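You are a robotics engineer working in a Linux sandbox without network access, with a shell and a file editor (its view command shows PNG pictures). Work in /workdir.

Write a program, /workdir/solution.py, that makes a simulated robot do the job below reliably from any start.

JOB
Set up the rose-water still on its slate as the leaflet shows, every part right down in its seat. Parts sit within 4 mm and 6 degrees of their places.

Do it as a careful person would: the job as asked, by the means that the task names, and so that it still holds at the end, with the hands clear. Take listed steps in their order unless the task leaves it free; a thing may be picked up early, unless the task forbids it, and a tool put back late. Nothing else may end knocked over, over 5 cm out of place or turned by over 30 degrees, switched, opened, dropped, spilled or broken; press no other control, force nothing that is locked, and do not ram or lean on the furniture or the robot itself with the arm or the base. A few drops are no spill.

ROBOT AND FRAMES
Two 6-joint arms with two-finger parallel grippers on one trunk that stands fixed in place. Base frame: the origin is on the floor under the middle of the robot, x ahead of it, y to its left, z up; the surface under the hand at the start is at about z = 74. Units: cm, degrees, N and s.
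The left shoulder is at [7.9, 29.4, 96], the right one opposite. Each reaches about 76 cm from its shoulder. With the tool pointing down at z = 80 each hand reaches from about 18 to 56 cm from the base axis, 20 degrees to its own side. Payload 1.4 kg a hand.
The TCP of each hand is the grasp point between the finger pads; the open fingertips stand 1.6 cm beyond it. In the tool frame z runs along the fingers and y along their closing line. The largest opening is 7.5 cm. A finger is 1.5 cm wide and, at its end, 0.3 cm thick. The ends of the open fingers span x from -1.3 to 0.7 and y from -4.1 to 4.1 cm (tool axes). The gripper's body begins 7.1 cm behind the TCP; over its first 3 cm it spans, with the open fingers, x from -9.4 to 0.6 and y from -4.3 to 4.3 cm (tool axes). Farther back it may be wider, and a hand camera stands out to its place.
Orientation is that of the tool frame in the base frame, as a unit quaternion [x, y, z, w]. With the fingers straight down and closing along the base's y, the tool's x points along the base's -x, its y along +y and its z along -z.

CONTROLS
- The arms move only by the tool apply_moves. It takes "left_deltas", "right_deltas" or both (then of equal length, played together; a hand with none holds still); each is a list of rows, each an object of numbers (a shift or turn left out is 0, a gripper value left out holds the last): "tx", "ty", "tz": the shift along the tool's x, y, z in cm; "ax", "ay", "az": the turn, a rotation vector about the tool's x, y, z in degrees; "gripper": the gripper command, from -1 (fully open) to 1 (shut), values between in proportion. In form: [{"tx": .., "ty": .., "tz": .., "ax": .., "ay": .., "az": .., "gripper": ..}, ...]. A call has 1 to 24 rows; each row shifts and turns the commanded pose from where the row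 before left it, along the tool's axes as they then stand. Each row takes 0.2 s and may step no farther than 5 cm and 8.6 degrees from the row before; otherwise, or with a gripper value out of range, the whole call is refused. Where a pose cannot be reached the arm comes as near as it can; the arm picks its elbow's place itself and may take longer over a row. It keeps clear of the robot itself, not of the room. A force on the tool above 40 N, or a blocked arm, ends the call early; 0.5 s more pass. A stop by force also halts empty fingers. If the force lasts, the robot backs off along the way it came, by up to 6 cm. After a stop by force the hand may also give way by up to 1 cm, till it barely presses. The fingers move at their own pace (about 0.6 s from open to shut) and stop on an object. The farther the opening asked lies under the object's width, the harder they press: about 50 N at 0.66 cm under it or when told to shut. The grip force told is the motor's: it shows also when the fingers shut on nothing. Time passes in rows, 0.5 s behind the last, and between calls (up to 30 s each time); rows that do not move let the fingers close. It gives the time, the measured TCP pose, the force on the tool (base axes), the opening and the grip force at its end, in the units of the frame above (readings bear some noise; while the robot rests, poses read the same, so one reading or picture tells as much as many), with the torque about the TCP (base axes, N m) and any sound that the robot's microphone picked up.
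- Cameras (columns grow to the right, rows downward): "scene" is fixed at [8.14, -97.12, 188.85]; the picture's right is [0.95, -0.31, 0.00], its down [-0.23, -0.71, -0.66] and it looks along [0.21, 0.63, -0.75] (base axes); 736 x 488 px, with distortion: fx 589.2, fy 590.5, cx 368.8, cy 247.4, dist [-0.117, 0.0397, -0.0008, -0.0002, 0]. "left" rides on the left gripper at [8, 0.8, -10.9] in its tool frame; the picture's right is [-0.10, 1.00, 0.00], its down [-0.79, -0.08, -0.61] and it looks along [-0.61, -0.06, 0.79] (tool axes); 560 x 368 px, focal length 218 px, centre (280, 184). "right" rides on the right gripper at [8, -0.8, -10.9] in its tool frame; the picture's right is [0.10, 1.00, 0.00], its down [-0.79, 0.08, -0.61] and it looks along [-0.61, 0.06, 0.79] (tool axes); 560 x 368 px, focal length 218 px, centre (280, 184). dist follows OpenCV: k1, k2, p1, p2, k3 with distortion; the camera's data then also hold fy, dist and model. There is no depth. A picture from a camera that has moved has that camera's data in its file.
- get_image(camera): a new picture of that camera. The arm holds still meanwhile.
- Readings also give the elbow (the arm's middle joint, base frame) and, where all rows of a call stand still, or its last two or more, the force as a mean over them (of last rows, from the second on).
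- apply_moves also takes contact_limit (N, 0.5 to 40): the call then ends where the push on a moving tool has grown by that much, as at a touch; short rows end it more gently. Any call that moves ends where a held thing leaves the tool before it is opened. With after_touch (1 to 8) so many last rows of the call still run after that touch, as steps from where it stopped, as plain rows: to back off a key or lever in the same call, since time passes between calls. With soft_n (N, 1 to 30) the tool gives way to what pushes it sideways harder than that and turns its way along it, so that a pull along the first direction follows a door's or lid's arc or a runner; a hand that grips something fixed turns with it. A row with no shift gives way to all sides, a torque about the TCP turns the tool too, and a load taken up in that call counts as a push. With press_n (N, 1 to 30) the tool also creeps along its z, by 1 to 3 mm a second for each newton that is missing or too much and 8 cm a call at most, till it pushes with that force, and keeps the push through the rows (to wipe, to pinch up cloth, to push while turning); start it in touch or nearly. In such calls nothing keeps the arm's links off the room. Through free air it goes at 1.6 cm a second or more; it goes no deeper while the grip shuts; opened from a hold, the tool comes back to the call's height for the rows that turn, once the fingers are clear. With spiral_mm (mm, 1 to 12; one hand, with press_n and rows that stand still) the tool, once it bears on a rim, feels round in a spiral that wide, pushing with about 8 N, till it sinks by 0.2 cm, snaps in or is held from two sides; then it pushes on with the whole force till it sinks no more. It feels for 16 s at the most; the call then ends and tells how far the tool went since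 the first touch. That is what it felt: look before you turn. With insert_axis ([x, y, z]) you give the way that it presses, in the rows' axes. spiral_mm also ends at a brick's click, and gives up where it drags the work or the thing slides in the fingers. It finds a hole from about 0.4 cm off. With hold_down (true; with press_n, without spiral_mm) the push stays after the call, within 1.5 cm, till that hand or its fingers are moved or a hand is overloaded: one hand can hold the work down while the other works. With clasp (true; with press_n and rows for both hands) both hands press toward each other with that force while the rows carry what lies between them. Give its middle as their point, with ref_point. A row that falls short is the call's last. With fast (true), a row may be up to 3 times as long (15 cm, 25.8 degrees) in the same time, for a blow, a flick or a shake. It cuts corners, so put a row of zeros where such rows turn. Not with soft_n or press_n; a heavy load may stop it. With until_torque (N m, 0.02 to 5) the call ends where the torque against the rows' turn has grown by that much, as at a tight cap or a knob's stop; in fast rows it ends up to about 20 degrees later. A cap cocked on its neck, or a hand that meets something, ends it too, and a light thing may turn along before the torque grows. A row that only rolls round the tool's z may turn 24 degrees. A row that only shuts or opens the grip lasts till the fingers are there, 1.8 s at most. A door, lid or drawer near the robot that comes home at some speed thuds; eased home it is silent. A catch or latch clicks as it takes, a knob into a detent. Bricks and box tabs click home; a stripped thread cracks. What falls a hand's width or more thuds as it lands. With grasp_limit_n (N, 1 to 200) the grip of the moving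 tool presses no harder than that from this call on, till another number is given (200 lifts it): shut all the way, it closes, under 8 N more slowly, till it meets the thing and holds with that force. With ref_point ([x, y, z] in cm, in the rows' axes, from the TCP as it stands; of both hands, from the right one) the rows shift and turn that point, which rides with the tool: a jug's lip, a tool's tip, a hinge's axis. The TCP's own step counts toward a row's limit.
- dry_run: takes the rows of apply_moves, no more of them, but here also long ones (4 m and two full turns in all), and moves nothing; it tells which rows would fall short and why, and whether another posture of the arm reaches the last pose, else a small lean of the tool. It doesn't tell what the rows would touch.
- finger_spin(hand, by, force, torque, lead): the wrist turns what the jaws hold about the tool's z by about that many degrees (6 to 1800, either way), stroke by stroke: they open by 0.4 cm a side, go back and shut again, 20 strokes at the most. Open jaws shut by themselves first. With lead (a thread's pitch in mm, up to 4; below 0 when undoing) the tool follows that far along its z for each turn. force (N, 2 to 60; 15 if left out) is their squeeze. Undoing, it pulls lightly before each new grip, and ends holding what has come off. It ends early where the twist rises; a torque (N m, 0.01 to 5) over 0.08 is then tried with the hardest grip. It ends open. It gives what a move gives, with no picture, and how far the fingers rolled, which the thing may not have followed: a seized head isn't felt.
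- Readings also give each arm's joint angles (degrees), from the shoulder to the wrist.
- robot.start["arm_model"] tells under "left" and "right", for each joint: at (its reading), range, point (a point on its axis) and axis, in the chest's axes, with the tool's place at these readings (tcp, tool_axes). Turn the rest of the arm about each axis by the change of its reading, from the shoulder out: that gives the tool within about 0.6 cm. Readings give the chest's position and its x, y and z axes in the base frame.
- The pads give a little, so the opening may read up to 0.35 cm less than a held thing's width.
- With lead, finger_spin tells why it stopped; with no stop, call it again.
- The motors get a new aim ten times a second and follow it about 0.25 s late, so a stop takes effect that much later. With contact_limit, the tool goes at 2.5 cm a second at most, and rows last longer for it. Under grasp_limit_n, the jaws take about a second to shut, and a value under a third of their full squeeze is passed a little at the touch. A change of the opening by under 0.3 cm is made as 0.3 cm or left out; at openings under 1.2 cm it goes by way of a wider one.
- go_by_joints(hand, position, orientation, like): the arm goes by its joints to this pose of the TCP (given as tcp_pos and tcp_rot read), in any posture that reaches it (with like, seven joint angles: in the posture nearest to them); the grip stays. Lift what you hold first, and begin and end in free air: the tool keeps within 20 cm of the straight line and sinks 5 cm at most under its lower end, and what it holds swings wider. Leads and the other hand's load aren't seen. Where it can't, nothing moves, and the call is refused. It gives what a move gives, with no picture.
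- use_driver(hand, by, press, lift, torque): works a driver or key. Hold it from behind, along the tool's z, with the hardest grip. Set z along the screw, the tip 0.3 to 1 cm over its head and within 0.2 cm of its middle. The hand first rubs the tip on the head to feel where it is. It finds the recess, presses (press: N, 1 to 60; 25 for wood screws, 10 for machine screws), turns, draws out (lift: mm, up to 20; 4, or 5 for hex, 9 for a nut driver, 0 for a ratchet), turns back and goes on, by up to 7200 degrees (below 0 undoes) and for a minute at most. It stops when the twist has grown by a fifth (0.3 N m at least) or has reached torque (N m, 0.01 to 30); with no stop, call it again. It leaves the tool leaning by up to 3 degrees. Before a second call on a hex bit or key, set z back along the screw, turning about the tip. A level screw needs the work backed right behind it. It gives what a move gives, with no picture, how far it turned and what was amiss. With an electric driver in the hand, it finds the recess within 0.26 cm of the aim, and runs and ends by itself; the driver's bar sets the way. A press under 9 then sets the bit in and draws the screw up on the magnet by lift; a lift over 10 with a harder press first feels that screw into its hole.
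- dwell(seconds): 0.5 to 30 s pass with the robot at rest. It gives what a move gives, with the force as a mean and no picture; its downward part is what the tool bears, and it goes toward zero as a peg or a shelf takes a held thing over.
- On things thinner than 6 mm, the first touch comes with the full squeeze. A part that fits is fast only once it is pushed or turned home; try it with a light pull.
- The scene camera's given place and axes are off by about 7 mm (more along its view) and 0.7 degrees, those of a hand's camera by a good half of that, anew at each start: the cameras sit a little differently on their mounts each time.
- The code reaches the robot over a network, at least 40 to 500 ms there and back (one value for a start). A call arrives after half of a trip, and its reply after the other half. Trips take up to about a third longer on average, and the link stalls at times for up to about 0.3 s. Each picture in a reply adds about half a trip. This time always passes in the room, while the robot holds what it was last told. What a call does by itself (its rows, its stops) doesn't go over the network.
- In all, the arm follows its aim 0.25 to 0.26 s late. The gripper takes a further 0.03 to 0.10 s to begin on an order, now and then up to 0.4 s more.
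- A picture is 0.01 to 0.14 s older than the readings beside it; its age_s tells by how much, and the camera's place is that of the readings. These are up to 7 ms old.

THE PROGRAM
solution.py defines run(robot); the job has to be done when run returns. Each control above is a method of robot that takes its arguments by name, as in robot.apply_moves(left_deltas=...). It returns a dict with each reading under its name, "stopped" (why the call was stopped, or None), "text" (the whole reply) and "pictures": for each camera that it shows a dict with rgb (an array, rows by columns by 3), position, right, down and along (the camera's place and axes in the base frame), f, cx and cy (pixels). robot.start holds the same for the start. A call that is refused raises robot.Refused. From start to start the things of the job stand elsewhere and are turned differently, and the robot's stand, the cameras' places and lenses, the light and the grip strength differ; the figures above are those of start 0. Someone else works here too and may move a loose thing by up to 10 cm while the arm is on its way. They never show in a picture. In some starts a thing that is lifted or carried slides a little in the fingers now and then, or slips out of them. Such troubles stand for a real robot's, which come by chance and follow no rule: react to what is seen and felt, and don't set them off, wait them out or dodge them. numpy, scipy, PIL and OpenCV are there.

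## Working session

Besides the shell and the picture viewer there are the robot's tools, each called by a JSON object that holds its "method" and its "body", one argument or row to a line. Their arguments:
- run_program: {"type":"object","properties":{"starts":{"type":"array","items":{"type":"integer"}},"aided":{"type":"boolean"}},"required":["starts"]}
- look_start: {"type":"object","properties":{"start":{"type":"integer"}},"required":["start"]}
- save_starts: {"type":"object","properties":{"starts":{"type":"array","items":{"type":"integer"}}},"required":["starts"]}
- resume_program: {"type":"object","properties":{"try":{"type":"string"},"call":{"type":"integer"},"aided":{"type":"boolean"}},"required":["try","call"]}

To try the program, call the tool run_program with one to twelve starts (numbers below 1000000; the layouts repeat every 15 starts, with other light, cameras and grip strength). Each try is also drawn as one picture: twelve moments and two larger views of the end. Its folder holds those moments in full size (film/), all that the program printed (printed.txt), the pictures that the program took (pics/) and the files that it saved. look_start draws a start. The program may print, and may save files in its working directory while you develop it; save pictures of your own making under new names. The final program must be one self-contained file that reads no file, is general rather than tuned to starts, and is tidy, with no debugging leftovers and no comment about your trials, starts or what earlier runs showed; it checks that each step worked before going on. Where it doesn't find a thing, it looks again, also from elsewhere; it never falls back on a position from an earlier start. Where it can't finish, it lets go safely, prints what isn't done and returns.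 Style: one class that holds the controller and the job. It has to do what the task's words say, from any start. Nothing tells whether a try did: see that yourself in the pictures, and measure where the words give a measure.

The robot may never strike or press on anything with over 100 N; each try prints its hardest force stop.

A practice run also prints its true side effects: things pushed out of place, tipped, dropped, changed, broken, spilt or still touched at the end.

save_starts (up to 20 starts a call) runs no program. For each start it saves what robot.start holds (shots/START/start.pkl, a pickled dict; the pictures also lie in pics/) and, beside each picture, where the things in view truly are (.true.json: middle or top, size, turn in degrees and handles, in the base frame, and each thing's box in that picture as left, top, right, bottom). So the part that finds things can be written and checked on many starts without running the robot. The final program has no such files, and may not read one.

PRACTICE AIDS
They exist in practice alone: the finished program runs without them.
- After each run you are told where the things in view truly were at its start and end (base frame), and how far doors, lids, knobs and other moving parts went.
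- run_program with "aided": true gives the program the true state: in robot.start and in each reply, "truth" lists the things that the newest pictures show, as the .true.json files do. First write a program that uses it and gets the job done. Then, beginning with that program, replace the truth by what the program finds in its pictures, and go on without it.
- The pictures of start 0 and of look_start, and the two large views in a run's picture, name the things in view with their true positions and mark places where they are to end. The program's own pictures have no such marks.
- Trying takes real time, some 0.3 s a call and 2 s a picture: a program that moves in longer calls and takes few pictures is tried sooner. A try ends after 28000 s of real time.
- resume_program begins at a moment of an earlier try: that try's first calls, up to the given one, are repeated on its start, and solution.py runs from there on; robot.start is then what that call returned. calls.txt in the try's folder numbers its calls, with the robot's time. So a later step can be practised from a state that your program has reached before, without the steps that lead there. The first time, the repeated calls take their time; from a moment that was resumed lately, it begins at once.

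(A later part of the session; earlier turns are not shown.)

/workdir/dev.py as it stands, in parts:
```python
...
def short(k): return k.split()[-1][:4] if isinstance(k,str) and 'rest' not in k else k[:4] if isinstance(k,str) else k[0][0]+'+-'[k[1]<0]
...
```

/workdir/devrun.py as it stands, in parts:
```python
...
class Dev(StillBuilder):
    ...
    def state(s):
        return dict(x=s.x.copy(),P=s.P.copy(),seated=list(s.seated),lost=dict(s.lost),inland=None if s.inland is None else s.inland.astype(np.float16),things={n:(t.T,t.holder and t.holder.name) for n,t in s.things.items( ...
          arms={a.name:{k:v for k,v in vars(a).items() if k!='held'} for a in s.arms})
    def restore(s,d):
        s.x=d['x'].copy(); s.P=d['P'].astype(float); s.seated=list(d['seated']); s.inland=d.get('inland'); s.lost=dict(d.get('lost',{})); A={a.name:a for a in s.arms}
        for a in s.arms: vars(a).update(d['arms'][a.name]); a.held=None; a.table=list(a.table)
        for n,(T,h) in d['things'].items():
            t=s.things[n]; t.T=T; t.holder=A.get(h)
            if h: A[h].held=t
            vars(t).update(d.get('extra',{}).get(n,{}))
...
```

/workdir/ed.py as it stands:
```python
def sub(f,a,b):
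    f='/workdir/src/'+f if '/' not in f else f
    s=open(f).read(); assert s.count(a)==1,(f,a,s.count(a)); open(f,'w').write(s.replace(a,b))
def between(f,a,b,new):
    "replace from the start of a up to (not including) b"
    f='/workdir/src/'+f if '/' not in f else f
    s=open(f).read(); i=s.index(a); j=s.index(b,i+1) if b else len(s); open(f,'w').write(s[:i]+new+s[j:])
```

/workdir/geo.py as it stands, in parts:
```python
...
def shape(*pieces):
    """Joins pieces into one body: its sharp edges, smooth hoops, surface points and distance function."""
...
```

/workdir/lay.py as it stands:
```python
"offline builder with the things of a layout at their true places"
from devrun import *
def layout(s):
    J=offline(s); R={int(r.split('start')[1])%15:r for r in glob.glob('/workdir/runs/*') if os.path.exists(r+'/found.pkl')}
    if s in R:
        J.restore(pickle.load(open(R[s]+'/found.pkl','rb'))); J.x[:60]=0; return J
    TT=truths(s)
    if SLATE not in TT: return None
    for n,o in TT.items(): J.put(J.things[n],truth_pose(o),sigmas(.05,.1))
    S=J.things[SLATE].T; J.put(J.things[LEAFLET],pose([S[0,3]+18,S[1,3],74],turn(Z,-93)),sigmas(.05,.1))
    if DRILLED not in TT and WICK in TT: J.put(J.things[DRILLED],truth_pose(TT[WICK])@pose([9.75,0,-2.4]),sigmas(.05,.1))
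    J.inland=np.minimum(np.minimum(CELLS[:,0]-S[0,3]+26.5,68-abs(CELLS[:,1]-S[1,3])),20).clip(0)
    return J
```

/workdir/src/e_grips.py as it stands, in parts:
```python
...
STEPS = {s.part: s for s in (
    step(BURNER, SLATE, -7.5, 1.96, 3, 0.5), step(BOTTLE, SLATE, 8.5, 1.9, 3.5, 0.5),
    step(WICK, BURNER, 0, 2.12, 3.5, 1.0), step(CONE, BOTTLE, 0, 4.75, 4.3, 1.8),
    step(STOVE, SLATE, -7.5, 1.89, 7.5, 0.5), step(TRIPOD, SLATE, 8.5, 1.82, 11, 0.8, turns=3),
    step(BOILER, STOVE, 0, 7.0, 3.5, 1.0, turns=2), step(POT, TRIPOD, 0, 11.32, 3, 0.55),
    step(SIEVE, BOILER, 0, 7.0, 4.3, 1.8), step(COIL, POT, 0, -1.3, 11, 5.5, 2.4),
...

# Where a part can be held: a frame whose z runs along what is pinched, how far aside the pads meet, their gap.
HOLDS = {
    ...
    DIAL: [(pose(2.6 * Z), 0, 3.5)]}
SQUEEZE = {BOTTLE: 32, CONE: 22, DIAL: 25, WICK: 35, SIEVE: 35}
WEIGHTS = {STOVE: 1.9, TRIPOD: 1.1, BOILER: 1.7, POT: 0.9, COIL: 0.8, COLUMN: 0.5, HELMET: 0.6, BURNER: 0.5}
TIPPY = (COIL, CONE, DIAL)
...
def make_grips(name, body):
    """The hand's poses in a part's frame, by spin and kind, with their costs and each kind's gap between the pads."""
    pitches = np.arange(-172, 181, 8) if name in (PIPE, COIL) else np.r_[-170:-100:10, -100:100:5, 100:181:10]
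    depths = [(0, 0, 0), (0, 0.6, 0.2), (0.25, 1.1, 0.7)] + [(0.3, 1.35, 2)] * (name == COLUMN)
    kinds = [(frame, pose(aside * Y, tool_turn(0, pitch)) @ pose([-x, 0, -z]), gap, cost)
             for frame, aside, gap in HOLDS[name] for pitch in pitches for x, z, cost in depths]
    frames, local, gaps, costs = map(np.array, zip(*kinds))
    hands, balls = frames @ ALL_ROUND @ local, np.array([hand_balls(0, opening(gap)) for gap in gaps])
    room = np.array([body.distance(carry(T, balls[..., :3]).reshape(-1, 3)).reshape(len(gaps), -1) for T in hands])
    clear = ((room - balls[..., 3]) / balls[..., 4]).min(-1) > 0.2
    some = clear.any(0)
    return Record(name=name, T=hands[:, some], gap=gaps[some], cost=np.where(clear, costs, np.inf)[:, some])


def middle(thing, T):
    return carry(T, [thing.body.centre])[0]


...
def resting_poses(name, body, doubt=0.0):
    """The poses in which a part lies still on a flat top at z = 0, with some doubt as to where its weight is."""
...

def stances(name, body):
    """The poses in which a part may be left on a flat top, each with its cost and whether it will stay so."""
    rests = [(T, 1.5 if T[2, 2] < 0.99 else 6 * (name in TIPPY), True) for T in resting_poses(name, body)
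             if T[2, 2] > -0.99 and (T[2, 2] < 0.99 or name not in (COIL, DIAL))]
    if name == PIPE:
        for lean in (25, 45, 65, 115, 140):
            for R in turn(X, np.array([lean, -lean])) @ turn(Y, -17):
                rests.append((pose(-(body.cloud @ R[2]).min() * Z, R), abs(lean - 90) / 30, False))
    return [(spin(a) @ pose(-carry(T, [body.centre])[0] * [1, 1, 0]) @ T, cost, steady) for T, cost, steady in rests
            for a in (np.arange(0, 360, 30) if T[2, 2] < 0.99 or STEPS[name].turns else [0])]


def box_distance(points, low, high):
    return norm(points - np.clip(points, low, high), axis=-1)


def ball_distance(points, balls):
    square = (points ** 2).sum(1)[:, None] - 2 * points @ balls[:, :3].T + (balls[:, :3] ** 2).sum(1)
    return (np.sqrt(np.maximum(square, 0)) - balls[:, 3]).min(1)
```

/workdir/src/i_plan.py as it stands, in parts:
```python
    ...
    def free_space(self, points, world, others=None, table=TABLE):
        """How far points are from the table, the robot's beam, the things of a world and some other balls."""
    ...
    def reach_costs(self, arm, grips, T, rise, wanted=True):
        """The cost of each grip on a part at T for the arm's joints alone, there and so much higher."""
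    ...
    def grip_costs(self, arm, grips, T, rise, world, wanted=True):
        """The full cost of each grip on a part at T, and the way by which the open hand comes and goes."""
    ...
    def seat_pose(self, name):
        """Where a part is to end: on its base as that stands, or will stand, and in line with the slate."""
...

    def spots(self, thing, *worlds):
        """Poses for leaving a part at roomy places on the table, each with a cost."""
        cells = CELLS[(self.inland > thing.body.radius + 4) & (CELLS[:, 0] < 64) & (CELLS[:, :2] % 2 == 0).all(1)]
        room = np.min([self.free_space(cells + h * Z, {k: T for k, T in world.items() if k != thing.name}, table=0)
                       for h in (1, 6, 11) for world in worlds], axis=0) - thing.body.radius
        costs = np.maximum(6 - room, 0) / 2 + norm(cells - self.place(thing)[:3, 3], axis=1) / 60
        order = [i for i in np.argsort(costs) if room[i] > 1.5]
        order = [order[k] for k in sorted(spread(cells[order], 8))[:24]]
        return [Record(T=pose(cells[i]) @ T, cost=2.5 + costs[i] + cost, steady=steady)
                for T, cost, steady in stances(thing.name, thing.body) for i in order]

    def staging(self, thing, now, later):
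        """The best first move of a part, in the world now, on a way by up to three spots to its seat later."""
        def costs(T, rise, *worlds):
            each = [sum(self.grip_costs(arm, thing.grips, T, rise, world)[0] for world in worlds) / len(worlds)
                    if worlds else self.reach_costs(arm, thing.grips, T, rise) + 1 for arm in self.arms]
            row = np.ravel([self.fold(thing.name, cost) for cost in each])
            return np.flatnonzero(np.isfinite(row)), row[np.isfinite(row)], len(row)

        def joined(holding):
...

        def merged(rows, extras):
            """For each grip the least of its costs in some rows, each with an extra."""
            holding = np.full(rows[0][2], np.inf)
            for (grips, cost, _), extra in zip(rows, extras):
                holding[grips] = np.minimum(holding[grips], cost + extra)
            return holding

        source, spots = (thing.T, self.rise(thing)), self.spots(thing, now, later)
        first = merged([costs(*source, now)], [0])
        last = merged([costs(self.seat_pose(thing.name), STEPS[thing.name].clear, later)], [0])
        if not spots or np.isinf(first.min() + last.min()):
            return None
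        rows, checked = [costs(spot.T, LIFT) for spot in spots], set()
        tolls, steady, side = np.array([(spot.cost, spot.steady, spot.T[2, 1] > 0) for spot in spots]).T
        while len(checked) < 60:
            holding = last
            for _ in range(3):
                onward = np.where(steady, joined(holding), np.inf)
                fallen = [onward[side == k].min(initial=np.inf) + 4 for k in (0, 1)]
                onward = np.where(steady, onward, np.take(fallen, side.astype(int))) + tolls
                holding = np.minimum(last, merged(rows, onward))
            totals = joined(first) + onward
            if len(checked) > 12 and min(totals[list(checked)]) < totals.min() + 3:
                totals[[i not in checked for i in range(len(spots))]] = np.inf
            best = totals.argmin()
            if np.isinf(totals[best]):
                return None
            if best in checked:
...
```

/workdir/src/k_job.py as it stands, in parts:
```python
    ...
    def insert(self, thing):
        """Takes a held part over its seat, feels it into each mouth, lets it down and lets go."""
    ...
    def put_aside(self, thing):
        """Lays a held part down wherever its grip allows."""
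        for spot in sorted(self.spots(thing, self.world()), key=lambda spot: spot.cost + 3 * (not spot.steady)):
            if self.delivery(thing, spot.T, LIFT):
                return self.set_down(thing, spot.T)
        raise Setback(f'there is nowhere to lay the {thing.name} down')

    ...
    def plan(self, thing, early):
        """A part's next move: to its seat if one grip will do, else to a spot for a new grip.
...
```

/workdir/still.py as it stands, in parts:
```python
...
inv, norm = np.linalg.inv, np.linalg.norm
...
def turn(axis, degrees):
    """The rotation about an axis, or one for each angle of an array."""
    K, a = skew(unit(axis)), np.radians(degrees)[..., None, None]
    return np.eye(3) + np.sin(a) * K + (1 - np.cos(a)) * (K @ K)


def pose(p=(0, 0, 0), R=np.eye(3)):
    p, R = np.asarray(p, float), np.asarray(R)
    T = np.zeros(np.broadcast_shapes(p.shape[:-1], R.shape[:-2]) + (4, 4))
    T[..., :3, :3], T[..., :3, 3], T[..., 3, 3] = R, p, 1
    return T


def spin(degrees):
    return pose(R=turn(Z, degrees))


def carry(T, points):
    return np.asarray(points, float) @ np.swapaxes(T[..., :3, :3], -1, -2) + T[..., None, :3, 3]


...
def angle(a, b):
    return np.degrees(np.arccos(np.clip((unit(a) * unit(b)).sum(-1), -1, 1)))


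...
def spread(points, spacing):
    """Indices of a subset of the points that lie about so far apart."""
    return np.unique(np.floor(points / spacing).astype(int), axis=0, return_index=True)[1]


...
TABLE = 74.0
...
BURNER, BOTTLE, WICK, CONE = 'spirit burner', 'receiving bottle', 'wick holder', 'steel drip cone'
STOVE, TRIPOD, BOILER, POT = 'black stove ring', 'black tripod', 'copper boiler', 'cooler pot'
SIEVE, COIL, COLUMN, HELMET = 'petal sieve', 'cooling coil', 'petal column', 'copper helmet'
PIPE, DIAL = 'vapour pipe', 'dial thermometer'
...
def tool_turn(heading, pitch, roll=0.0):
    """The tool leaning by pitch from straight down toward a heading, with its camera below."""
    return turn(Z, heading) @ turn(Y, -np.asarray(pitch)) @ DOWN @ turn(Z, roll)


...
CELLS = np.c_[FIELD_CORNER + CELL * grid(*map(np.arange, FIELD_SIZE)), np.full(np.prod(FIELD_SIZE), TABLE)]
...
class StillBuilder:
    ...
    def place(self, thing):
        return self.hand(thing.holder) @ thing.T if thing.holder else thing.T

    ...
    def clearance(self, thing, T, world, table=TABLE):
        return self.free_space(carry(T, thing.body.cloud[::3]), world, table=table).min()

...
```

```bash
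cd /workdir && cat devrun.py devjob.py build.py ed.py sm.py; nproc; free -g; ls runs | tail -20
```

```text
"dev wrapper: logs looks and calls"
from dev import *
import os
class Dev(StillBuilder):
    def __init__(s,robot):
        s.nshot=0; s.t=0; s.calls=[]; s.truth={}; super().__init__(robot); os.makedirs('snap',exist_ok=True)
    def read(s,reply):
        s.t=reply.get('time_s',0); s.last=reply; return super().read(reply)
    def state(s):
        return dict(x=s.x.copy(),P=s.P.copy(),seated=list(s.seated),lost=dict(s.lost),inland=None if s.inland is None else s.inland.astype(np.float16),things={n:(t.T,t.holder and t.holder.name) for n,t in s.things.items()},extra={n:{k:v for k,v in vars(t).items() if k in('gap','misses')} for n,t in s.things.items()},
          arms={a.name:{k:v for k,v in vars(a).items() if k!='held'} for a in s.arms})
    def restore(s,d):
        s.x=d['x'].copy(); s.P=d['P'].astype(float); s.seated=list(d['seated']); s.inland=d.get('inland'); s.lost=dict(d.get('lost',{})); A={a.name:a for a in s.arms}
        for a in s.arms: vars(a).update(d['arms'][a.name]); a.held=None; a.table=list(a.table)
        for n,(T,h) in d['things'].items():
            t=s.things[n]; t.T=T; t.holder=A.get(h)
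            if h: A[h].held=t
            vars(t).update(d.get('extra',{}).get(n,{}))
    def shoot(s,arm):
        g=s.robot.get_image; box=[]
        class Spy:
            def get_image(_,**k): box.append(g(**k)); return box[0]
        r=s.robot; s.robot=Spy()
        try: v=super().shoot(arm)
        finally: s.robot=r
        for o in box[0].get('truth',[]): s.truth[o['name']]=o
        s.nshot+=1; v.n=s.nshot
        d={k:x for k,x in vars(v).items() if k not in('arm','tones','maps','rgb')}; d['arm']=arm.name
        pickle.dump(dict(view=d,state=s.state(),truth=box[0].get('truth'),t=s.t,jpg=cv2.imencode('.png',v.rgb)[1]),open('snap/%03d.pkl'%v.n,'wb'))
        return v
    def load(s,run,n,restore=True):
        d=pickle.load(open('%s/snap/%03d.pkl'%(run,n),'rb'))
        if restore: s.restore(d['state'])
        v=Record(**d['view']); v.arm=s.arms[v.arm=='right']; v.rgb=cv2.imdecode(d['jpg'],1); v.tones=tones(v.rgb); v.maps={}; v.wander=0; v.truth=d['truth']; return v
class Null:
    def __init__(s,start=0): s.start=pickle.load(open(f'/workdir/shots/{start}/start.pkl','rb'))
def offline(start=0,cls=Dev):
    J=cls.__new__(cls); J.nshot=0; J.t=0; J.calls=[]; J.truth={}; StillBuilder.__init__(J,Null(start)); return J
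def save(J,tag): pickle.dump(J.state(),open('snap/%s.pkl'%tag,'wb'))
"dev: verbose job wrapper"
from devrun import *
class D(Dev):
    cur=None; verbose=1
    def say(s,*a):
        print(*a,file=s.log,flush=True)
    def __init__(s,robot):
        s.log=open('log.txt','w'); super().__init__(robot)
    def off(s):
        th=s.cur
        if th is None or th.T is None: return ''
        T=s.place(th); G=s.seat_pose(th.name); d=T[:3,3]-G[:3,3]
        return 'off %s tilt %.1f'%(d,angle(T[:3,2],Z)) if norm(d)<14 else ''
    def glide(s,arm,T,*a,**k):
        super().glide(arm,T,*a,**k); H=s.hand(arm)
        s.say('  glide err',H[:3,3]-T[:3,3],'%.1f'%np.degrees(norm(untwist(inv(T)@H)[3:])),s.off())
    def search(s,th,views,fallen=False):
        O=super().search(th,views,fallen)
        if fallen: s.say('SEARCH',[short(t.name) for t in th],*['%s%s t%d %.2f/%.2f'%(short(o.thing.name),o.place.round(1),angle(o.T[:3,2],Z),o.merit,o.rating) for o in O[:4]])
        return O
    def accept(s,o,least):
        was=o.thing.T; super().accept(o,least)
        if was is None and o.thing.T is not None and s.inland is not None and least!=.4: t=s.truth.get(o.thing.name,{}); s.say('FOUND',o.thing.name,o.place,'%d'%angle(o.T[:3,2],Z),'%.2f'%o.rating,'true',t.get('centre'),t.get('tilt'))
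    def recover(s,th):
        s.say('SETBACK',sys.exc_info()[1]); super().recover(th)
    def move(s,th,early=False):
        try: super().move(th,early)
        except Exception:
            import traceback; s.say('GIVEUP',traceback.format_exc()); raise
    def lose(s,th):
        s.say('LOSE',th.name,th.T[:3,3],s.truth.get(th.name,{}).get('centre')); super().lose(th)
    def survey(s):
        t=time.time(); super().survey(); save(s,'survey'); s.say('SURVEY %.0f'%(time.time()-t))
    def set_down(s,th,T):
        s.say('SET_DOWN',th.name,T[:3,3],T[:3,2]); super().set_down(th,T)
    def tell(s,n,arms,sups,t=None):
        e=''
        if t and t.name in s.truth and t.T is not None: e='true c%s foot %.1f tilt %s'%(s.truth[t.name]['centre'],s.truth[t.name]['foot_top_z'][0],s.truth[t.name]['tilt'])
        bad=[short(k)+':%.2f/%d'%(x.share,x.length) for sp in sups for k,x in sp.items() if k in s.things and x.share<.33 and x.length>20]
        s.say(' look',n,''.join(a.name[0] for a in arms),*['%.2f/%d'%(sp[t.name].share,sp[t.name].length) for sp in sups if t and t.name in sp],s.off(),e,*bad)
    def look(s,arm):
        v=super().look(arm); s.tell(v.n,[arm],[v.support]); return v
    def absorb(s,v,*a):
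        s.lastsup=getattr(s,'lastsup',[])[-5:]+[super().absorb(v,*a).support]; return v
    def confirm(s,t,*arms):
        s.lastsup=[]
        try: b=super().confirm(t,*arms)
        except Setback: s.tell(s.nshot,arms,s.lastsup,t); raise
        s.tell('%d%s'%(s.nshot,'*'*(len(s.lastsup)//len(arms)-1)),arms,b.supports,t); return b
    def follow(s,arm,path,push=None):
        super().follow(arm,path,push)
        if push and len(push)==11 and push[0]: s.say('  rub',s.off())
    def pick(s,th,p):
        s.cur=None; s.say('PICK',th.name,p.arm.name,'cost %.1f pitch %d staged %d t=%d'%(p.cost,angle((th.T@p.grip)[:3,2],-Z),p.staged,s.t)); super().pick(th,p); s.say(' width',p.arm.width,'gap',p.gap)
    def insert(s,th):
        s.cur=th; s.say('INSERT',th.name); super().insert(th); s.say('DONE',th.name,s.off())
def call_of(run,n):
    return [int(l.split()[0]) for l in open(f'/workdir/runs/{run}/calls.txt') if 'get_image' in l][n-1]
def resumed(robot,run,n,cls=D):
    "a builder as it stood right after look n of that run"
    J=offline(int(run.split('start')[1])%15,cls); J.log=open('log.txt','w'); os.makedirs('snap',exist_ok=True)
    v=J.load('/workdir/runs/'+run,n); J.absorb(v); J.robot=robot; J.nshot=n; return J
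SEATS={BURNER:(7.5,1.8),BOTTLE:(-8.5,1.8),WICK:(7.5,4),CONE:(-8.5,6.6),STOVE:(7.5,1.8),TRIPOD:(-8.5,1.8),BOILER:(7.5,8.8),POT:(-8.5,13),SIEVE:(7.5,15.8),COIL:(-8.5,11.8),COLUMN:(7.5,16.8),HELMET:(7.5,21.8),PIPE:(-.5,22.4),DIAL:(7.5,31.0)}
def report(J):
    tr=J.robot.get_image(camera='scene').get('truth')
    if tr is None: return
    for o in tr: J.truth[o['name']]=o
    S=J.truth[SLATE]; bad=[]; R=turn(Z,S['yaw']+90)
    for n,(y,z) in SEATS.items():
        o=J.truth.get(n)
        if not o: bad.append(short(n)+' unseen'); continue
        d=np.r_[o['centre'][:2],o['foot_top_z'][0]]-np.r_[S['centre'][:2],74]-R@[0,y,z]
        if norm(d[:2])>.33 or abs(d[2])>.21 or o['tilt']>3: bad.append('%s %s tilt %s'%(short(n),d.round(1),o['tilt']))
    print('CHECK',bad or 'all good','looks',J.nshot)
def main(robot):
    J=D(robot)
    try: J.work()
    finally: report(J)
import glob,sys
code=''.join(open(f).read() for f in sorted(glob.glob('/workdir/src/*.py')))
open('/workdir/still.py','w').write(code)
if 'final' in sys.argv: open('/workdir/solution.py','w').write(code)
def sub(f,a,b):
    f='/workdir/src/'+f if '/' not in f else f
    s=open(f).read(); assert s.count(a)==1,(f,a,s.count(a)); open(f,'w').write(s.replace(a,b))
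def between(f,a,b,new):
    "replace from the start of a up to (not including) b"
    f='/workdir/src/'+f if '/' not in f else f
    s=open(f).read(); i=s.index(a); j=s.index(b,i+1) if b else len(s); open(f,'w').write(s[:i]+new+s[j:])
"summary of run logs"
import sys,glob,re
for r in sorted(sum([glob.glob('/workdir/runs/%s*'%a) for a in sys.argv[1:]],[])):
    out=[]; n=0
    for l in open(r+'/log.txt'):
        w=l.split() or ['']
        if w[0]=='look': n+=len(w[2]); last=w[1]
        if w[0]=='SURVEY': out.append('survey %s/%d'%(w[1],n)); n=0
        if w[0]=='PICK': m=re.search(r'(\w+) (left|right) cost (\S+) pitch (\d+) staged (\d)',l); out.append('%s:%s%s/%s%s'%(m[1][:4],m[2][0],m[3],m[4],'S'*int(m[5]))); n=0
        if w[0]=='DONE': out[-1]+='=%d'%n
        if w[0]=='LOSE': out.append('LOSE-'+w[2][:4])
        if w[0]=='GIVEUP': out.append('GIVEUP')
        if w[0]=='SETBACK': out.append('[%s@%s]'%(l[8:70].strip(),last))
    print(r.split('/')[-1],' '.join(out))
2
               total        used        free      shared  buff/cache   available
Mem:               3           0           3           0           0           3
Swap:              0           0           0
015_start0
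016_start0
017_start0
017_start1
017_start2
017_start3
018_start2
019_start2
020_start18
020_start19
020_start20
020_start21
020_start22
020_start23
021_start24
021_start25
021_start26
021_start27
021_start28
021_start29
```

```bash
cd /workdir && cat src/d_image.py; cat t19.py t26.py
```

```text
# ------------------------------------------------------------------------------------------------- pictures

def project(view, points):
    return points[..., :2] / np.maximum(points[..., 2:], 1e-3) * view.f + view.middle


def in_frame(view, points):
    pixels = project(view, points)
    return (points[..., 2] > 3) & (pixels > 3).all(-1) & (pixels < view.size - 4).all(-1)


def lookup(image, pixels, *layer):
    """The values at the nearest pixels of an image, or of the given layers of a stack."""
    column, row = (np.clip(pixels[..., i] + 0.5, 0, image.shape[-1 - i] - 1).astype(int) for i in (0, 1))
    return image[(*layer, row, column)]


def sample(image, pixels):
    flat = pixels.reshape(-1, 2).astype(np.float32)
    padded = np.resize(flat, (len(flat) // 4096 + 1, 4096, 2))
    values = cv2.remap(image, padded, None, cv2.INTER_CUBIC, borderMode=cv2.BORDER_REPLICATE)
    return values.reshape(-1, 3)[:len(flat)].reshape(pixels.shape[:-1] + (3,))


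def tones(rgb):
    """Brightness and two colour differences, scaled so that their edges compare."""
    r, g, b = np.moveaxis(cv2.GaussianBlur(rgb.astype(np.float32), (0, 0), 0.5), 2, 0)
    return np.dstack([0.3 * r + 0.55 * g + 0.15 * b, 1.2 * (r - g), 0.9 * (g - b)])


def edge_normals(view, T, edges):
    """Where a body's edge points fall in the picture, and the normals there; T is its pose from the camera."""
    pixels = project(view, carry(T, edges[:, :3]))
    return pixels, unit(project(view, carry(T, edges[:, :3] + 0.01 * edges[:, 3:])) - pixels)[:, ::-1] * [1, -1]


def edge_peaks(image, pixels, normals, reach=4):
    """For each pixel the offsets along its normal at which the picture has an edge, and their weights."""
    t = np.arange(-reach - 1, reach + 1.1, 0.5)
    tangents = normals[:, ::-1] * [1, -1]
    lines = pixels[:, None] + t[:, None] * normals[:, None]
    left, mid, right = (sample(image, lines + s * tangents[:, None]) for s in (-0.8, 0, 0.8))
    profile = (left + mid + right) / 3
    slope = norm(profile[:, 2:] - profile[:, :-2], axis=2)
    across = 1.6 * norm(right - left, axis=2)[:, 2:-2]
    before, here, after = slope[:, :-2], slope[:, 1:-1], slope[:, 2:]
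    floor = 2.5 + 0.04 * np.maximum(profile[:, 2:-2, 0], 0)
    peak = (here > before) & (here >= after) & (here > 0.4 * maximum_filter1d(here, 11, axis=1))
    weight = peak * here ** 2 / (here ** 2 + floor ** 2 + across ** 2) * np.sqrt(here / (here + 4 * floor))
    offset = t[2:-2] + 0.25 * np.clip((after - before) / np.maximum(2 * here - before - after, 1e-6), -1, 1)
    best = np.argsort(-weight, axis=1)[:, :4]
    return np.take_along_axis(offset, best, 1), np.take_along_axis(weight, best, 1)


def edge_maps(view, blur):
    """How clearly each pixel lies on an edge of each of eight directions."""
    if not view.maps:
        gx, gy = cv2.Sobel(view.tones, -1, 1, 0) / 8, cv2.Sobel(view.tones, -1, 0, 1) / 8
        xx, xy, yy = (gx * gx).sum(2), (gx * gy).sum(2), (gy * gy).sum(2)
        floor = (3 + 0.05 * view.tones[..., 0]) ** 2
        along = [xx * np.cos(a) ** 2 + xy * np.sin(2 * a) + yy * np.sin(a) ** 2 for a in np.arange(8) * np.pi / 8]
        view.maps[0] = np.array([a / (a + floor + 6 * (xx + yy - a)) for a in along], np.float16)
    if blur not in view.maps:
        side = 2 * int(4 * blur + 3) + 1
        view.maps[blur] = np.array([cv2.GaussianBlur(m, (0, 0), blur) - cv2.blur(m, (side, side))
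                                    for m in view.maps[0].astype(np.float32)], np.float16)
    return view.maps[blur]


def crowding(pixels):
    """Weights that make each stretch of edge count alike, however many points fall on it."""
    return 1 / cKDTree(pixels).query_ball_point(pixels, 2.5, return_length=True)


def pixel_slopes(view, T, points, normals):
    """How far each edge point moves along its normal for each twist of its body."""
    seen = carry(T, points)
    pull = np.c_[normals, -(normals * seen[:, :2]).sum(1) / seen[:, 2]] * view.f / seen[:, 2:] @ T[:3, :3]
    return np.c_[pull, np.cross(points, pull)]


def trace(view, T, edges):
    """The picture's edges near those of a body at the pose T from the camera."""
    pixels, normals = edge_normals(view, T, edges)
    offsets, weights = edge_peaks(view.tones, pixels, normals)
    return Record(points=edges[:, :3], pixels=pixels, normals=normals, offsets=offsets, weights=weights,
                  share=crowding(pixels))


def edge_errors(view, T, near, blur):
    """For the traced points of a body at T: how far the picture bears each out, its error and its slopes."""
    shift = ((project(view, carry(T, near.points)) - near.pixels) * near.normals).sum(1)
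    weights = near.weights * np.exp(-0.5 * ((near.offsets - shift[:, None]) / blur) ** 2)
    total = weights.sum(1)
    error = (weights * near.offsets).sum(1) / np.maximum(total, 1e-9) - shift
    return near.share * total / (total + 0.15), error, pixel_slopes(view, T, near.points, near.normals)


def scan_edges(sights, covariance, rng, tries):
    """The twist, within a covariance, that roughly lays a body's edges best on those of some pictures."""
    probes = []
    for view, T, edges in sights:
        pixels, normals = edge_normals(view, T, edges)
        weights = crowding(pixels)
        some = rng.random(len(edges)) < weights * 420 / len(sights) / weights.sum()
        heading = np.round(np.arctan2(normals[some, 1], normals[some, 0]) * 8 / np.pi).astype(int) % 8
        probes.append((view, T, edges[some, :3], heading))
    root = np.linalg.cholesky(covariance)
    best, draws = np.zeros((1, 6)), rng.normal(size=(tries, 6))
    for blur in (3.5, 3.5, 2, 2, 2, 1, 1, 1):
        draws = np.vstack([best, draws])
        moves = twist(draws @ root.T)
        score = np.hstack([lookup(edge_maps(view, blur), project(view, carry(T @ moves, points)), heading)
                           for view, T, points, heading in probes]).mean(1, dtype=np.float32)
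        best = draws[np.argsort(0.002 / blur * (draws ** 2).sum(1) - score)[:30]]
        scatter = np.linalg.cholesky(np.cov(best.T) + 1e-4 * np.eye(6))
        draws = best[rng.integers(len(best), size=tries // 3)] + 0.6 * rng.normal(size=(tries // 3, 6)) @ scatter.T
    return root @ best[:4].mean(0)


def polish(sights, covariance, move):
    """The best fit of a body's edges close to a twist: the twist, the length borne out and the whole length."""
    traces = [trace(view, T @ twist(move), edges) for view, T, edges in sights]
    for blur in (1.5, 1.5, 1.2, 1, 0.8, 0.7):
        weight, error, J = map(np.concatenate, zip(*[edge_errors(view, T @ twist(move), near, blur)
                                                     for (view, T, _), near in zip(sights, traces)]))
        move = np.linalg.solve(inv(covariance) + J.T * weight @ J, J.T * weight @ (error + J @ move))
    return Record(move=move, merit=weight.sum() - move @ np.linalg.solve(covariance, move),
                  length=sum(near.share.sum() for near in traces))


def match_edges(sights, covariance, rng, tries=2500, scans=4):
    """The likeliest twist of a body for some pictures: the best fit close by, or a clearly better one farther off.

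    Each sight is a view, the body's pose from its camera, and the edge points that show there.
    """
    covariance = covariance + 1e-9 * np.eye(6)
    best = polish(sights, covariance, np.zeros(6))
    for _ in range(scans):
        found = polish(sights, covariance, scan_edges(sights, covariance, rng, tries))
        best = max(best, found, key=lambda fit: fit.merit)
        if best.merit > 0.56 * best.length:
            break
    return best.move


# Each paint's range of brightness, redness and blueness, as logarithms against the table's colour.
PAINTS = {'slate': (-1.3, -.55, -.18, 0, .15, .42), 'brass': (-1.3, .1, 0, .36, -1.3, -.25),
          'black': (-2.6, -1, -.12, .12, -.2, .35), 'copper': (-2, -.2, .3, 1.4, -.9, .05),
          'wood': (-1.3, -.4, .1, .27, -.3, .02), 'steel': (-1.1, .25, -.15, -.02, .12, .4),
          'glass': (-.55, -.05, -.22, -.07, .17, .35), 'white': (-.1, .4, -.15, -.05, .22, .42),
          'table': (-.45, .2, -.04, .05, -.1, .1)}
CELL, FIELD_CORNER, FIELD_SIZE = 0.5, np.array([22.0, -80]), (148, 320)
CELLS = np.c_[FIELD_CORNER + CELL * grid(*map(np.arange, FIELD_SIZE)), np.full(np.prod(FIELD_SIZE), TABLE)]


def tint(rgb, table):
    r, g, b = np.moveaxis(np.log((cv2.GaussianBlur(rgb.astype(np.float32), (0, 0), 0.6) + 8) / (table + 8)), 2, 0)
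    return np.dstack([g, r - g, b - g]).astype(np.float32)


def paint_share(view, paint):
    """How well each pixel fits a paint."""
    low, high = np.array(PAINTS[paint], np.float32).reshape(3, 2).T
    off = (view.tint - np.clip(view.tint, low, high)) / np.float32([0.15, 0.04, 0.07])
    return np.exp(-0.5 * (off ** 2).sum(-1))


def cell_pixels(view, level):
    """The homography from a level of cells to a view's pixels."""
    camera = np.array([[view.f, 0, view.middle[0]], [0, view.f, view.middle[1]], Z]) @ inv(view.T)[:3]
    return camera @ [[0, CELL, FIELD_CORNER[0]], [CELL, 0, FIELD_CORNER[1]], [0, 0, TABLE + level * CELL], Z]


def paint_volume(views, paints, levels):
    """For cells over the table, by level, how far the views agree that something with these paints is there."""
    total = np.zeros((levels, *FIELD_SIZE, 2), np.float32)
    for view in views:
        share = np.max([paint_share(view, paint) for paint in paints], axis=0)
        trust = view.open * (1 - share * view.explained) + (1 - view.open) * share * (1 - view.explained)
        layer = np.dstack([trust * (share - 0.3), trust]).astype(np.float32)
        seen = carry(inv(view.T), CELLS)
        weight = ((seen[:, 2] > 3) * 45 / np.maximum(norm(seen, axis=1), 30)).reshape(*FIELD_SIZE, 1).astype(np.float32)
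        for k in range(levels):
            total[k] += weight * cv2.warpPerspective(layer, cell_pixels(view, k), FIELD_SIZE[::-1],
                                                     flags=cv2.INTER_LINEAR | cv2.WARP_INVERSE_MAP)
    return total[..., 0] / (total[..., 1] + 0.4)


def table_top(views):
    """How far each cell lies inside the rim of the table that the views show."""
    bare = cv2.erode(np.uint8(paint_volume(views, ['table'], 1)[0] > 0.2), np.ones((3, 3)))
    labels = cv2.connectedComponents(bare)[1]
    largest = np.argwhere(labels == np.bincount(labels.ravel())[1:].argmax() + 1)[:, ::-1]
    top = cv2.fillConvexPoly(np.zeros(FIELD_SIZE, np.uint8), cv2.convexHull(largest.astype(np.int32)), 1)
    return cv2.distanceTransform(np.pad(top, 1), cv2.DIST_L2, 5)[1:-1, 1:-1].ravel() * CELL


def paint_fit(volume, body, T):
    """For each cell, how well the body at the pose T over that cell fills a volume and leaves its surround free."""
    skin = body.skin[carry(T, body.skin[:, :3])[:, 2] < (len(volume) - 1) * CELL]
    skin = skin[(np.arange(60) * 0.618 % 1 * len(skin)).astype(int)]
    inside, halo, foot = (carry(T, skin[:, :3] + out * skin[:, 3:]) for out in (-0.1, 1.2, 2.5))
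    halo = np.vstack([halo, foot * [1, 1, 0]])
    halo = halo[(body.distance(carry(inv(T), halo)) > 0.9) & (halo[:, 2] > -0.5)]
    fit, padded = 0, np.pad(volume, ((0, 0), (50, 50), (50, 50)))
    for points, weight in ((inside, 1), (halo, -0.75)):
        for i, j, k in np.round(points / CELL).astype(int) + [50, 50, 0]:
            level = padded[np.clip(k, 0, len(volume) - 1)]
            fit = fit + level[i:i + FIELD_SIZE[0], j:j + FIELD_SIZE[1]] * np.float32(weight / len(points))
    return fit


def tumble_fit(volume, body, seeds, rng):
    """Poses through some seed points, turned any way, at which a body fills a volume well, and how well."""
    skin = body.skin[(np.arange(50) * 0.618 % 1 * len(body.skin)).astype(int)]
    inside, halo = skin[:, :3] - 0.1 * skin[:, 3:], skin[:, :3] + 1.2 * skin[:, 3:]
    points = np.vstack([inside, halo[body.distance(halo) > 0.9]])

    def merit(T):
        cells = np.round((carry(T, points) - CELLS[0]) / CELL).astype(int)
        i, j, k = np.moveaxis(np.clip(cells, 0, [FIELD_SIZE[0] - 1, FIELD_SIZE[1] - 1, len(volume) - 1]), -1, 0)
        values = volume[k, i, j]
        return values[:, :50].mean(1) - 0.75 * values[:, 50:].mean(1) - (cells[:, :50, 2] < 0).mean(1)

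    R = Rotation.from_quat(rng.normal(size=(20000, 4))).as_matrix()
    T = pose(rng.choice(seeds, len(R)), R) @ pose(-rng.choice(inside, len(R)))
    T = T[np.argsort(-merit(T))[:400]]
    for size in np.linspace(1, 0.15, 50):
        trial = T @ twist(size * rng.normal(size=(len(T), 6)) * np.repeat([0.5, 0.5 / body.radius], 3), body.centre)
        T = np.where((merit(trial) > merit(T))[:, None, None], trial, T)
    return T, merit(T)


from lay import *
f=lambda p,T:'%s%.1f/%d'%(p.arm.name[0],p.cost,angle((T@p.grip)[:3,2],-Z))
for s in map(int,sys.argv[1:]):
    J=layout(s); out=[]; t=time.time()
    if J is None: continue
    for n in STEPS:
        th=J.things[n]; st=STEPS[n]
        if th.T is None: out.append(short(n)+' ?'); continue
        W=J.world_before(n); p=J.transfer(n,(th.T,4),(J.seat_pose(n),st.clear),W)
        if p and p.cost>3.5: out.append(short(n)+' '+f(p,th.T))
        if not p or p.cost>6:
            o='%s(%d,%d)'%(short(n).upper(),*th.T[:2,3])
            for tag,now in (('late',W),('early',J.world())):
                p=J.staging(n,now,W)
                if p: o+=' %s %s tot %.1f'%(tag,f(p,th.T),p.total); break
            out.append(o)
    print(s,'%.0fs'%(time.time()-t),' | '.join(out),flush=True)
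from lay import *
f=lambda p,T:'%s%.1f/%d z%.1f'%(p.arm.name[0],p.cost,angle((T@p.grip)[:3,2],-Z),p.grip[2,3])
s=int(sys.argv[1]); J=layout(s); rng=np.random.default_rng(0); th=J.things[COLUMN]; th.T=truth_pose(truths(s)[COLUMN]); P0=block_diag(*ARM_ERRORS*2)
for k in range(8):
    J.x[:60]=rng.normal(size=60)*np.sqrt(np.diag(P0))*.8; t=time.time()
    J.seated=[]; W=J.world_before(COLUMN); p=J.transfer(COLUMN,(th.T,4),(J.seat_pose(COLUMN),4),W); o=f(p,th.T) if p else 'none'
    if not p or p.cost>6:
        p=J.staging(COLUMN,W,W); o+=' staged '+(f(p,th.T)+' %.1f'%p.total if p else 'none')
    print(s,k,o,J.x[12:15],'%.0fs'%(time.time()-t),flush=True)
```

```bash
cd /workdir && cat > /tmp/e1.py <<'EOF'
import sys; sys.path.insert(0,'/workdir')
from ed import *
between('e_grips.py','# Where a part can be held','SQUEEZE =','''
def hold(frame, gap, aside=0, endwise=False, toll=0):
    """Pads so far apart on a frame's z (or at a height on the part's axis), or aside of that on either side.

    They close across that line, or along it if endwise. A makeshift hold has a toll.
    """
    frame = pose(frame * Z) if np.isscalar(frame) else frame
    return [(frame, pose(y * Y, turn(X, 90 * endwise)), gap, toll) for y in sorted({aside, -aside})]


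HOLDS = {
    BURNER: hold(1.7, 5.4),
    BOTTLE: hold(3.2, 3.76) + hold(6.05, 1.84),
    WICK: hold(1.6, 2.2) + hold(1.85, 2.2) + hold(1.3, 2.2, toll=1),
    CONE: hold(3.4, 4) + hold(1, 0.9, toll=3) + hold(1.9, 3.8, endwise=True, toll=6),
    STOVE: hold(7, 0.3, 5.3) + hold(1, 0.23, 5.27, toll=2),
    TRIPOD: hold(11.1, 1.8, 4.3),
    BOILER: hold(8.2, 5.9),
    POT: hold(6.6, 0.22, 4.05),
    SIEVE: hold(2.25, 1.2) + hold(0.12, 5.2, toll=4),
    COIL: hold(10.8, 1.9) + hold(1.3, 0.86),
    COLUMN: (hold(3.5, 5.74) + hold(5, 5.74) + hold(5.6, 5.94) + hold(0.9, 6.1, toll=3) + hold(4.9, 0.25, 2.8, toll=4)
             + hold(2.9, 5.8, 2.4, endwise=True, toll=4)),
    HELMET: hold(6.1, 1.9) + hold(0.6, 5.9, toll=6),
    PIPE: (hold(pose([-8, 0, 9.3]), 1.3) + hold(pose([8, 0, 2.7]), 1.14)
           + hold(pose([0, 0, 7.02], turn(Y, 103.8)), 1.14)),
    DIAL: hold(2.6, 3.5)}
''')
sub('e_grips.py','''    kinds = [(frame, pose(aside * Y, tool_turn(0, pitch)) @ pose([-x, 0, -z]), gap, cost)
             for frame, aside, gap in HOLDS[name] for pitch in pitches for x, z, cost in depths]''','''    kinds = [(frame, pads @ pose(R=tool_turn(0, pitch)) @ pose([-x, 0, -z]), gap, cost + toll)
             for frame, pads, gap, toll in HOLDS[name] for pitch in pitches for x, z, cost in depths]''')
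between('e_grips.py','def stances(','def box_distance','''def stances(name, body):
    """The poses in which a part may be left on a flat top: its resting poses, and leans from which it falls to one."""
    def touching(R):
        return pose(-(body.cloud @ R[2]).min() * Z, R)

    found, weight = [], [body.skin[:, :3].mean(0)]
    for rest, T in enumerate(resting_poses(name, body)):
        upright, leans = T[2, 2] > 0.99, {}
        if T[2, 2] < -0.99 or upright and name in (COIL, DIAL):
            continue
        found.append(Record(T=T, rest=rest, steady=True, cost=6 * (name in TIPPY) if upright else 1.5))
        if name == PIPE:
            leans = {a: turn(X, a * T[2, 1]) @ T[:3, :3] @ turn(Y, -17) for a in (-65, -45, -25, 25, 50)}
        for a in (-55, -30, 30, 55)[2 * upright:] if name != PIPE else ():
            heights = [carry(touching(R), weight)[0, 2] for R in turn(Y, np.linspace(0, 1.2 * a, 6)) @ T[:3, :3]]
            if (np.diff(heights) > 0).all():
                leans[a] = turn(Y, a) @ T[:3, :3]
        found += [Record(T=touching(R), rest=rest, steady=False, cost=abs(a) / 30) for a, R in leans.items()]
    for stance in found:
        stance.T = pose(-carry(stance.T, [body.centre])[0] * [1, 1, 0]) @ stance.T
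    return found


''')
between('i_plan.py','    def spots(','    def staging','''    def spots(self, thing, leaning, *worlds):
        """Poses for leaving a part at roomy places on the table, each with a cost; it may be left leaning, to fall."""
        cells = CELLS[(self.inland > thing.body.radius + 4) & (CELLS[:, 0] < 64) & (CELLS[:, :2] % 2 == 0).all(1)]
        room = np.min([self.free_space(cells + h * Z, {k: T for k, T in world.items() if k != thing.name}, table=0)
                       for h in (1, 6, 11) for world in worlds], axis=0) - thing.body.radius
        costs = np.maximum(6 - room, 0) / 2 + norm(cells - self.place(thing)[:3, 3], axis=1) / 60
        order = [i for i in np.argsort(costs) if room[i] > 1.5]
        order = [order[k] for k in sorted(spread(cells[order], 8))[:24]]
        return [Record(T=pose(cells[i]) @ spin(23 * k + a) @ s.T, cost=2.5 + costs[i] + s.cost, rest=s.rest, steady=s.steady)
                for s in stances(thing.name, thing.body) if s.steady or leaning for k, i in enumerate(order)
                for a in range(0, 360, 60 if s.T[2, 2] < 0.99 or STEPS[thing.name].turns else 360)]

''')
sub('i_plan.py','def staging(self, thing, now, later):','def staging(self, thing, now, later, leaning=False):')
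sub('i_plan.py','self.spots(thing, now, later)','self.spots(thing, leaning, now, later)')
sub('i_plan.py','''        tolls, steady, side = np.array([(spot.cost, spot.steady, spot.T[2, 1] > 0) for spot in spots]).T''','''        tolls, steady, rest = map(np.array, zip(*[(spot.cost, spot.steady, spot.rest) for spot in spots]))''')
sub('i_plan.py','''                fallen = [onward[side == k].min(initial=np.inf) + 4 for k in (0, 1)]
                onward = np.where(steady, onward, np.take(fallen, side.astype(int))) + tolls''','''                fallen = [onward[rest == k].min(initial=np.inf) + 4 for k in range(rest.max() + 1)]
                onward = np.where(steady, onward, np.take(fallen, rest)) + tolls''')
sub('k_job.py','self.spots(thing, self.world())','self.spots(thing, True, self.world())')
sub('k_job.py','''        return best

    def move''','''        return best or self.staging(thing, world, world, leaning=True)

    def move''')
EOF
python3 /tmp/e1.py && python3 build.py && cat > t35.py <<'EOF'
"planner on fallen parts: seed count parts[:tilt]..."
from lay import *
cv2.setNumThreads(1)
seed,count=map(int,sys.argv[1:3]); W={s:layout(s) for s in (2,5,11)}; S={s:J.state() for s,J in W.items()}
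def why(J,th):
    o=''
    for arm in J.arms:
        c=J.reach_costs(arm,th.grips,th.T,4); g=J.grip_costs(arm,th.grips,th.T,4,J.world())[0]; o+=' %s%d/%d'%(arm.name[0],np.isfinite(c).sum(),np.isfinite(g).sum())
    return o
for name in STEPS:
    for R in resting_poses(name,W[2].things[name].body):
        if R[2,2]>.99: continue
        tilt=int(round(angle(R[:3,2],Z)))
        if sys.argv[3:] and short(name) not in sys.argv[3:] and '%s:%d'%(short(name),tilt) not in sys.argv[3:]: continue
        out=[]; rng=np.random.default_rng(seed+tilt+len(name))
        for k in range(count):
            s=rng.choice([2,5,11]); J=W[s]; J.restore(S[s]); th=J.things[name]; home=th.T[:3,3]; J.x[:60]=0
            for n in list(STEPS)[:list(STEPS).index(name)]: J.things[n].T=J.seat_pose(n); J.seated.append(n)
            if k%2: home=J.seat_pose(name)[:3,3]
            while 1:
                T=pose(np.r_[home[:2]+rng.normal(size=2)*(9 if k%2 else 5),TABLE])@spin(rng.uniform(0,360))@pose(-middle(th,R)*[1,1,0])@R
                if J.clearance(th,T,J.world(name),0)>.3 and 31<middle(th,T)[0]<76: break
            th.T=T; t=time.time(); o='%s'%middle(th,T)[:2].round().astype(int)+'h%d c%.1f'%(np.degrees(np.arctan2(T[1,2],T[0,2])),J.clearance(th,T,J.world(name),0))
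            for st in range(6):
                p=J.plan(th,False)
                if not p: o+=' FAIL'+why(J,th); break
                o+=' %s%.0f'%(p.arm.name[0],p.cost)
                if not p.staged: break
                th.T=p.target[0]; o+='>%d'%angle(th.T[:3,2],Z); c=middle(th,th.T)
                if name==PIPE and abs(th.T[2,1])<.99:
                    R2=pose(R=turn(Z,np.degrees(np.arctan2(th.T[1,0],th.T[0,0])))@turn(X,90*np.sign(th.T[2,1]))); th.T=pose(np.r_[c[:2],74.8]-middle(th,R2)*[1,1,0])@R2; o+='f'
                elif name!=PIPE:
                    ss=stances(name,th.body); s0=min(ss,key=lambda s:abs(s.T[2,2]-th.T[2,2]))
                    if not s0.steady:
                        s1=[s for s in ss if s.steady and s.rest==s0.rest][0]; th.T=th.T@inv(s0.T)@s1.T; o+='f%d'%angle(th.T[:3,2],Z)
            else: o+=' LOOP'
            out.append(o+' %.0fs'%(time.time()-t))
        print(short(name),tilt,' | '.join(out),flush=True)
EOF
python3 - <<'EOF'
from lay import *
J=layout(2)
for n in STEPS:
    t=J.things[n]; print(short(n),t.grips.T.shape[1],[(int(round(angle(s.T[:3,2],Z))),s.rest,int(s.steady)) for s in stances(n,t.body)], [int(round(angle(T[:3,2],Z))) for T in resting_poses(n,t.body)])
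EOF
```

```text
burn 168 [(0, 0, 1), (30, 0, 0), (55, 0, 0), (90, 1, 1)] [0, 90, 180]
bott 336 [(0, 0, 1), (90, 2, 1), (35, 2, 0), (60, 2, 0), (120, 2, 0), (145, 2, 0)] [0, 180, 90]
hold 504 [(0, 0, 1), (66, 1, 1), (36, 1, 0), (126, 2, 1), (156, 2, 0)] [0, 66, 126]
cone 440 [(0, 0, 1), (63, 1, 1), (33, 1, 0), (93, 1, 0)] [0, 63, 180]
ring 162 [(0, 0, 1), (30, 0, 0), (89, 1, 1), (59, 1, 0), (119, 1, 0)] [0, 89, 180]
trip 140 [(0, 0, 1), (89, 1, 1), (34, 1, 0), (59, 1, 0)] [0, 89, 180]
boil 89 [(0, 0, 1), (30, 0, 0), (55, 0, 0), (63, 1, 1), (93, 1, 0)] [0, 63, 180]
pot 96 [(0, 0, 1), (30, 0, 0), (89, 1, 1), (59, 1, 0), (119, 1, 0)] [0, 89, 180]
siev 286 [(0, 0, 1), (30, 0, 0), (55, 0, 0), (129, 2, 1), (99, 2, 0), (159, 2, 0)] [0, 180, 129]
coil 164 [(89, 1, 1), (34, 1, 0), (59, 1, 0), (144, 1, 0), (48, 2, 1), (18, 2, 0), (125, 4, 1), (155, 4, 0), (180, 4, 0)] [0, 89, 48, 180, 125]
colu 1454 [(0, 0, 1), (30, 0, 0), (91, 2, 1), (61, 2, 0), (121, 2, 0)] [0, 180, 91]
helm 287 [(0, 0, 1), (30, 0, 0), (125, 2, 1), (95, 2, 0), (155, 2, 0), (70, 3, 1)] [0, 180, 125, 70]
pipe 371 [(90, 0, 1), (30, 0, 0), (47, 0, 0), (66, 0, 0), (114, 0, 0), (137, 0, 0), (90, 1, 1), (30, 1, 0), (47, 1, 0), (66, 1, 0), (114, 1, 0), (137, 1, 0)] [90, 90]
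ther 168 [(51, 1, 1), (21, 1, 0), (81, 1, 0), (106, 1, 0)] [0, 51, 180]
```

```bash
cd /workdir && export OMP_NUM_THREADS=1 OPENBLAS_NUM_THREADS=1 && (timeout 560 python3 t35.py 1 4 hold cone siev > o1.txt 2>&1 & timeout 560 python3 t35.py 1 4 ther colu pot:89 ring:180 > o2.txt 2>&1; wait); cat o1.txt o2.txt
```

```text
hold 66 [66  1]h-117 c2.2 FAIL l0/0 r12/0 3s | [64 -1]h146 c1.1 l3>0 l2 14s | [ 50 -29]h-45 c0.9 r7>65 r3 9s | [74  4]h-96 c3.6 FAIL l0/0 r0/0 1s
hold 126 [ 55 -27]h-126 c0.8 FAIL l0/0 r120/0 2s | [66  0]h71 c1.7 FAIL l0/0 r0/0 2s | [ 61 -32]h107 c1.5 FAIL l0/0 r196/0 1s | [53  8]h68 c1.0 l6>65 l3 13s
cone 63 [ 70 -24]h12 c0.4 r2>62 r2 5s | [67  2]h171 c1.6 l6 0s | [ 65 -37]h-137 c1.6 r4 0s | [ 69 -19]h-16 c4.0 FAIL l0/0 r16/0 4s
cone 180 [ 70 -22]h-142 c0.7 r8>92f62 r5 29s | [44 -2]h128 c1.3 l7>92f62 l4 42s | [ 55 -46]h-157 c38.2 r5>92f62 r2 32s | [68  1]h148 c3.5 r10>92f62 l3 38s
siev 180 [55 59]h34 c39.6 l6>129 l6>29f0 l1 55s | [70  2]h96 c2.4 l10>129 l6>29f0 l1 70s | [47 57]h-85 c31.9 l5>129 l8>29f0 l1 55s | [65  8]h34 c1.4 l7>129 l7>29f0 l1 79s
ring 180 [64 41]h-154 c6.3 l5>89 l4 7s | [39 21]h13 c0.6 r5>89 r3 8s | [64 35]h-73 c4.8 l5>89 l4 7s | [60 13]h-165 c0.6 l5>89 l3 5s
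pot 89 [ 50 -11]h15 c1.7 FAIL l0/0 r0/0 2s | [52 -9]h-90 c0.5 r2 1s | [ 56 -38]h141 c1.7 r3 0s | [ 69 -24]h67 c1.7 FAIL l0/0 r0/0 2s
colu 180 [68 -2]h47 c3.7 FAIL l30/0 r83/0 19s | [43 -1]h-149 c1.0 l3>90 l2 69s | [71 -4]h145 c0.8 FAIL l0/0 r29/0 18s | [73  6]h-122 c2.9 l7>90 l2 51s
colu 91 [76 43]h-10 c8.0 l4>90 l2 68s | [42 30]h-46 c4.4 l4 2s | [68 -8]h-108 c2.8 FAIL l8/0 r627/0 19s | [39 22]h90 c3.5 l2 12s
ther 51 [ 74 -28]h-134 c1.5 FAIL l0/0 r1/0 2s | [66  5]h46 c3.3 FAIL l3/0 r0/0 2s | [ 73 -32]h151 c3.0 r4>50 r2 3s | [67  3]h-28 c3.8 l6 0s
ther 180 [ 71 -20]h-154 c4.1 FAIL l0/0 r0/0 2s | [39 21]h13 c4.3 FAIL l108/0 r0/0 2s | [ 71 -26]h-73 c3.8 FAIL l0/0 r0/0 2s | [60 13]h-165 c6.8 FAIL l9/0 r0/0 1s
```

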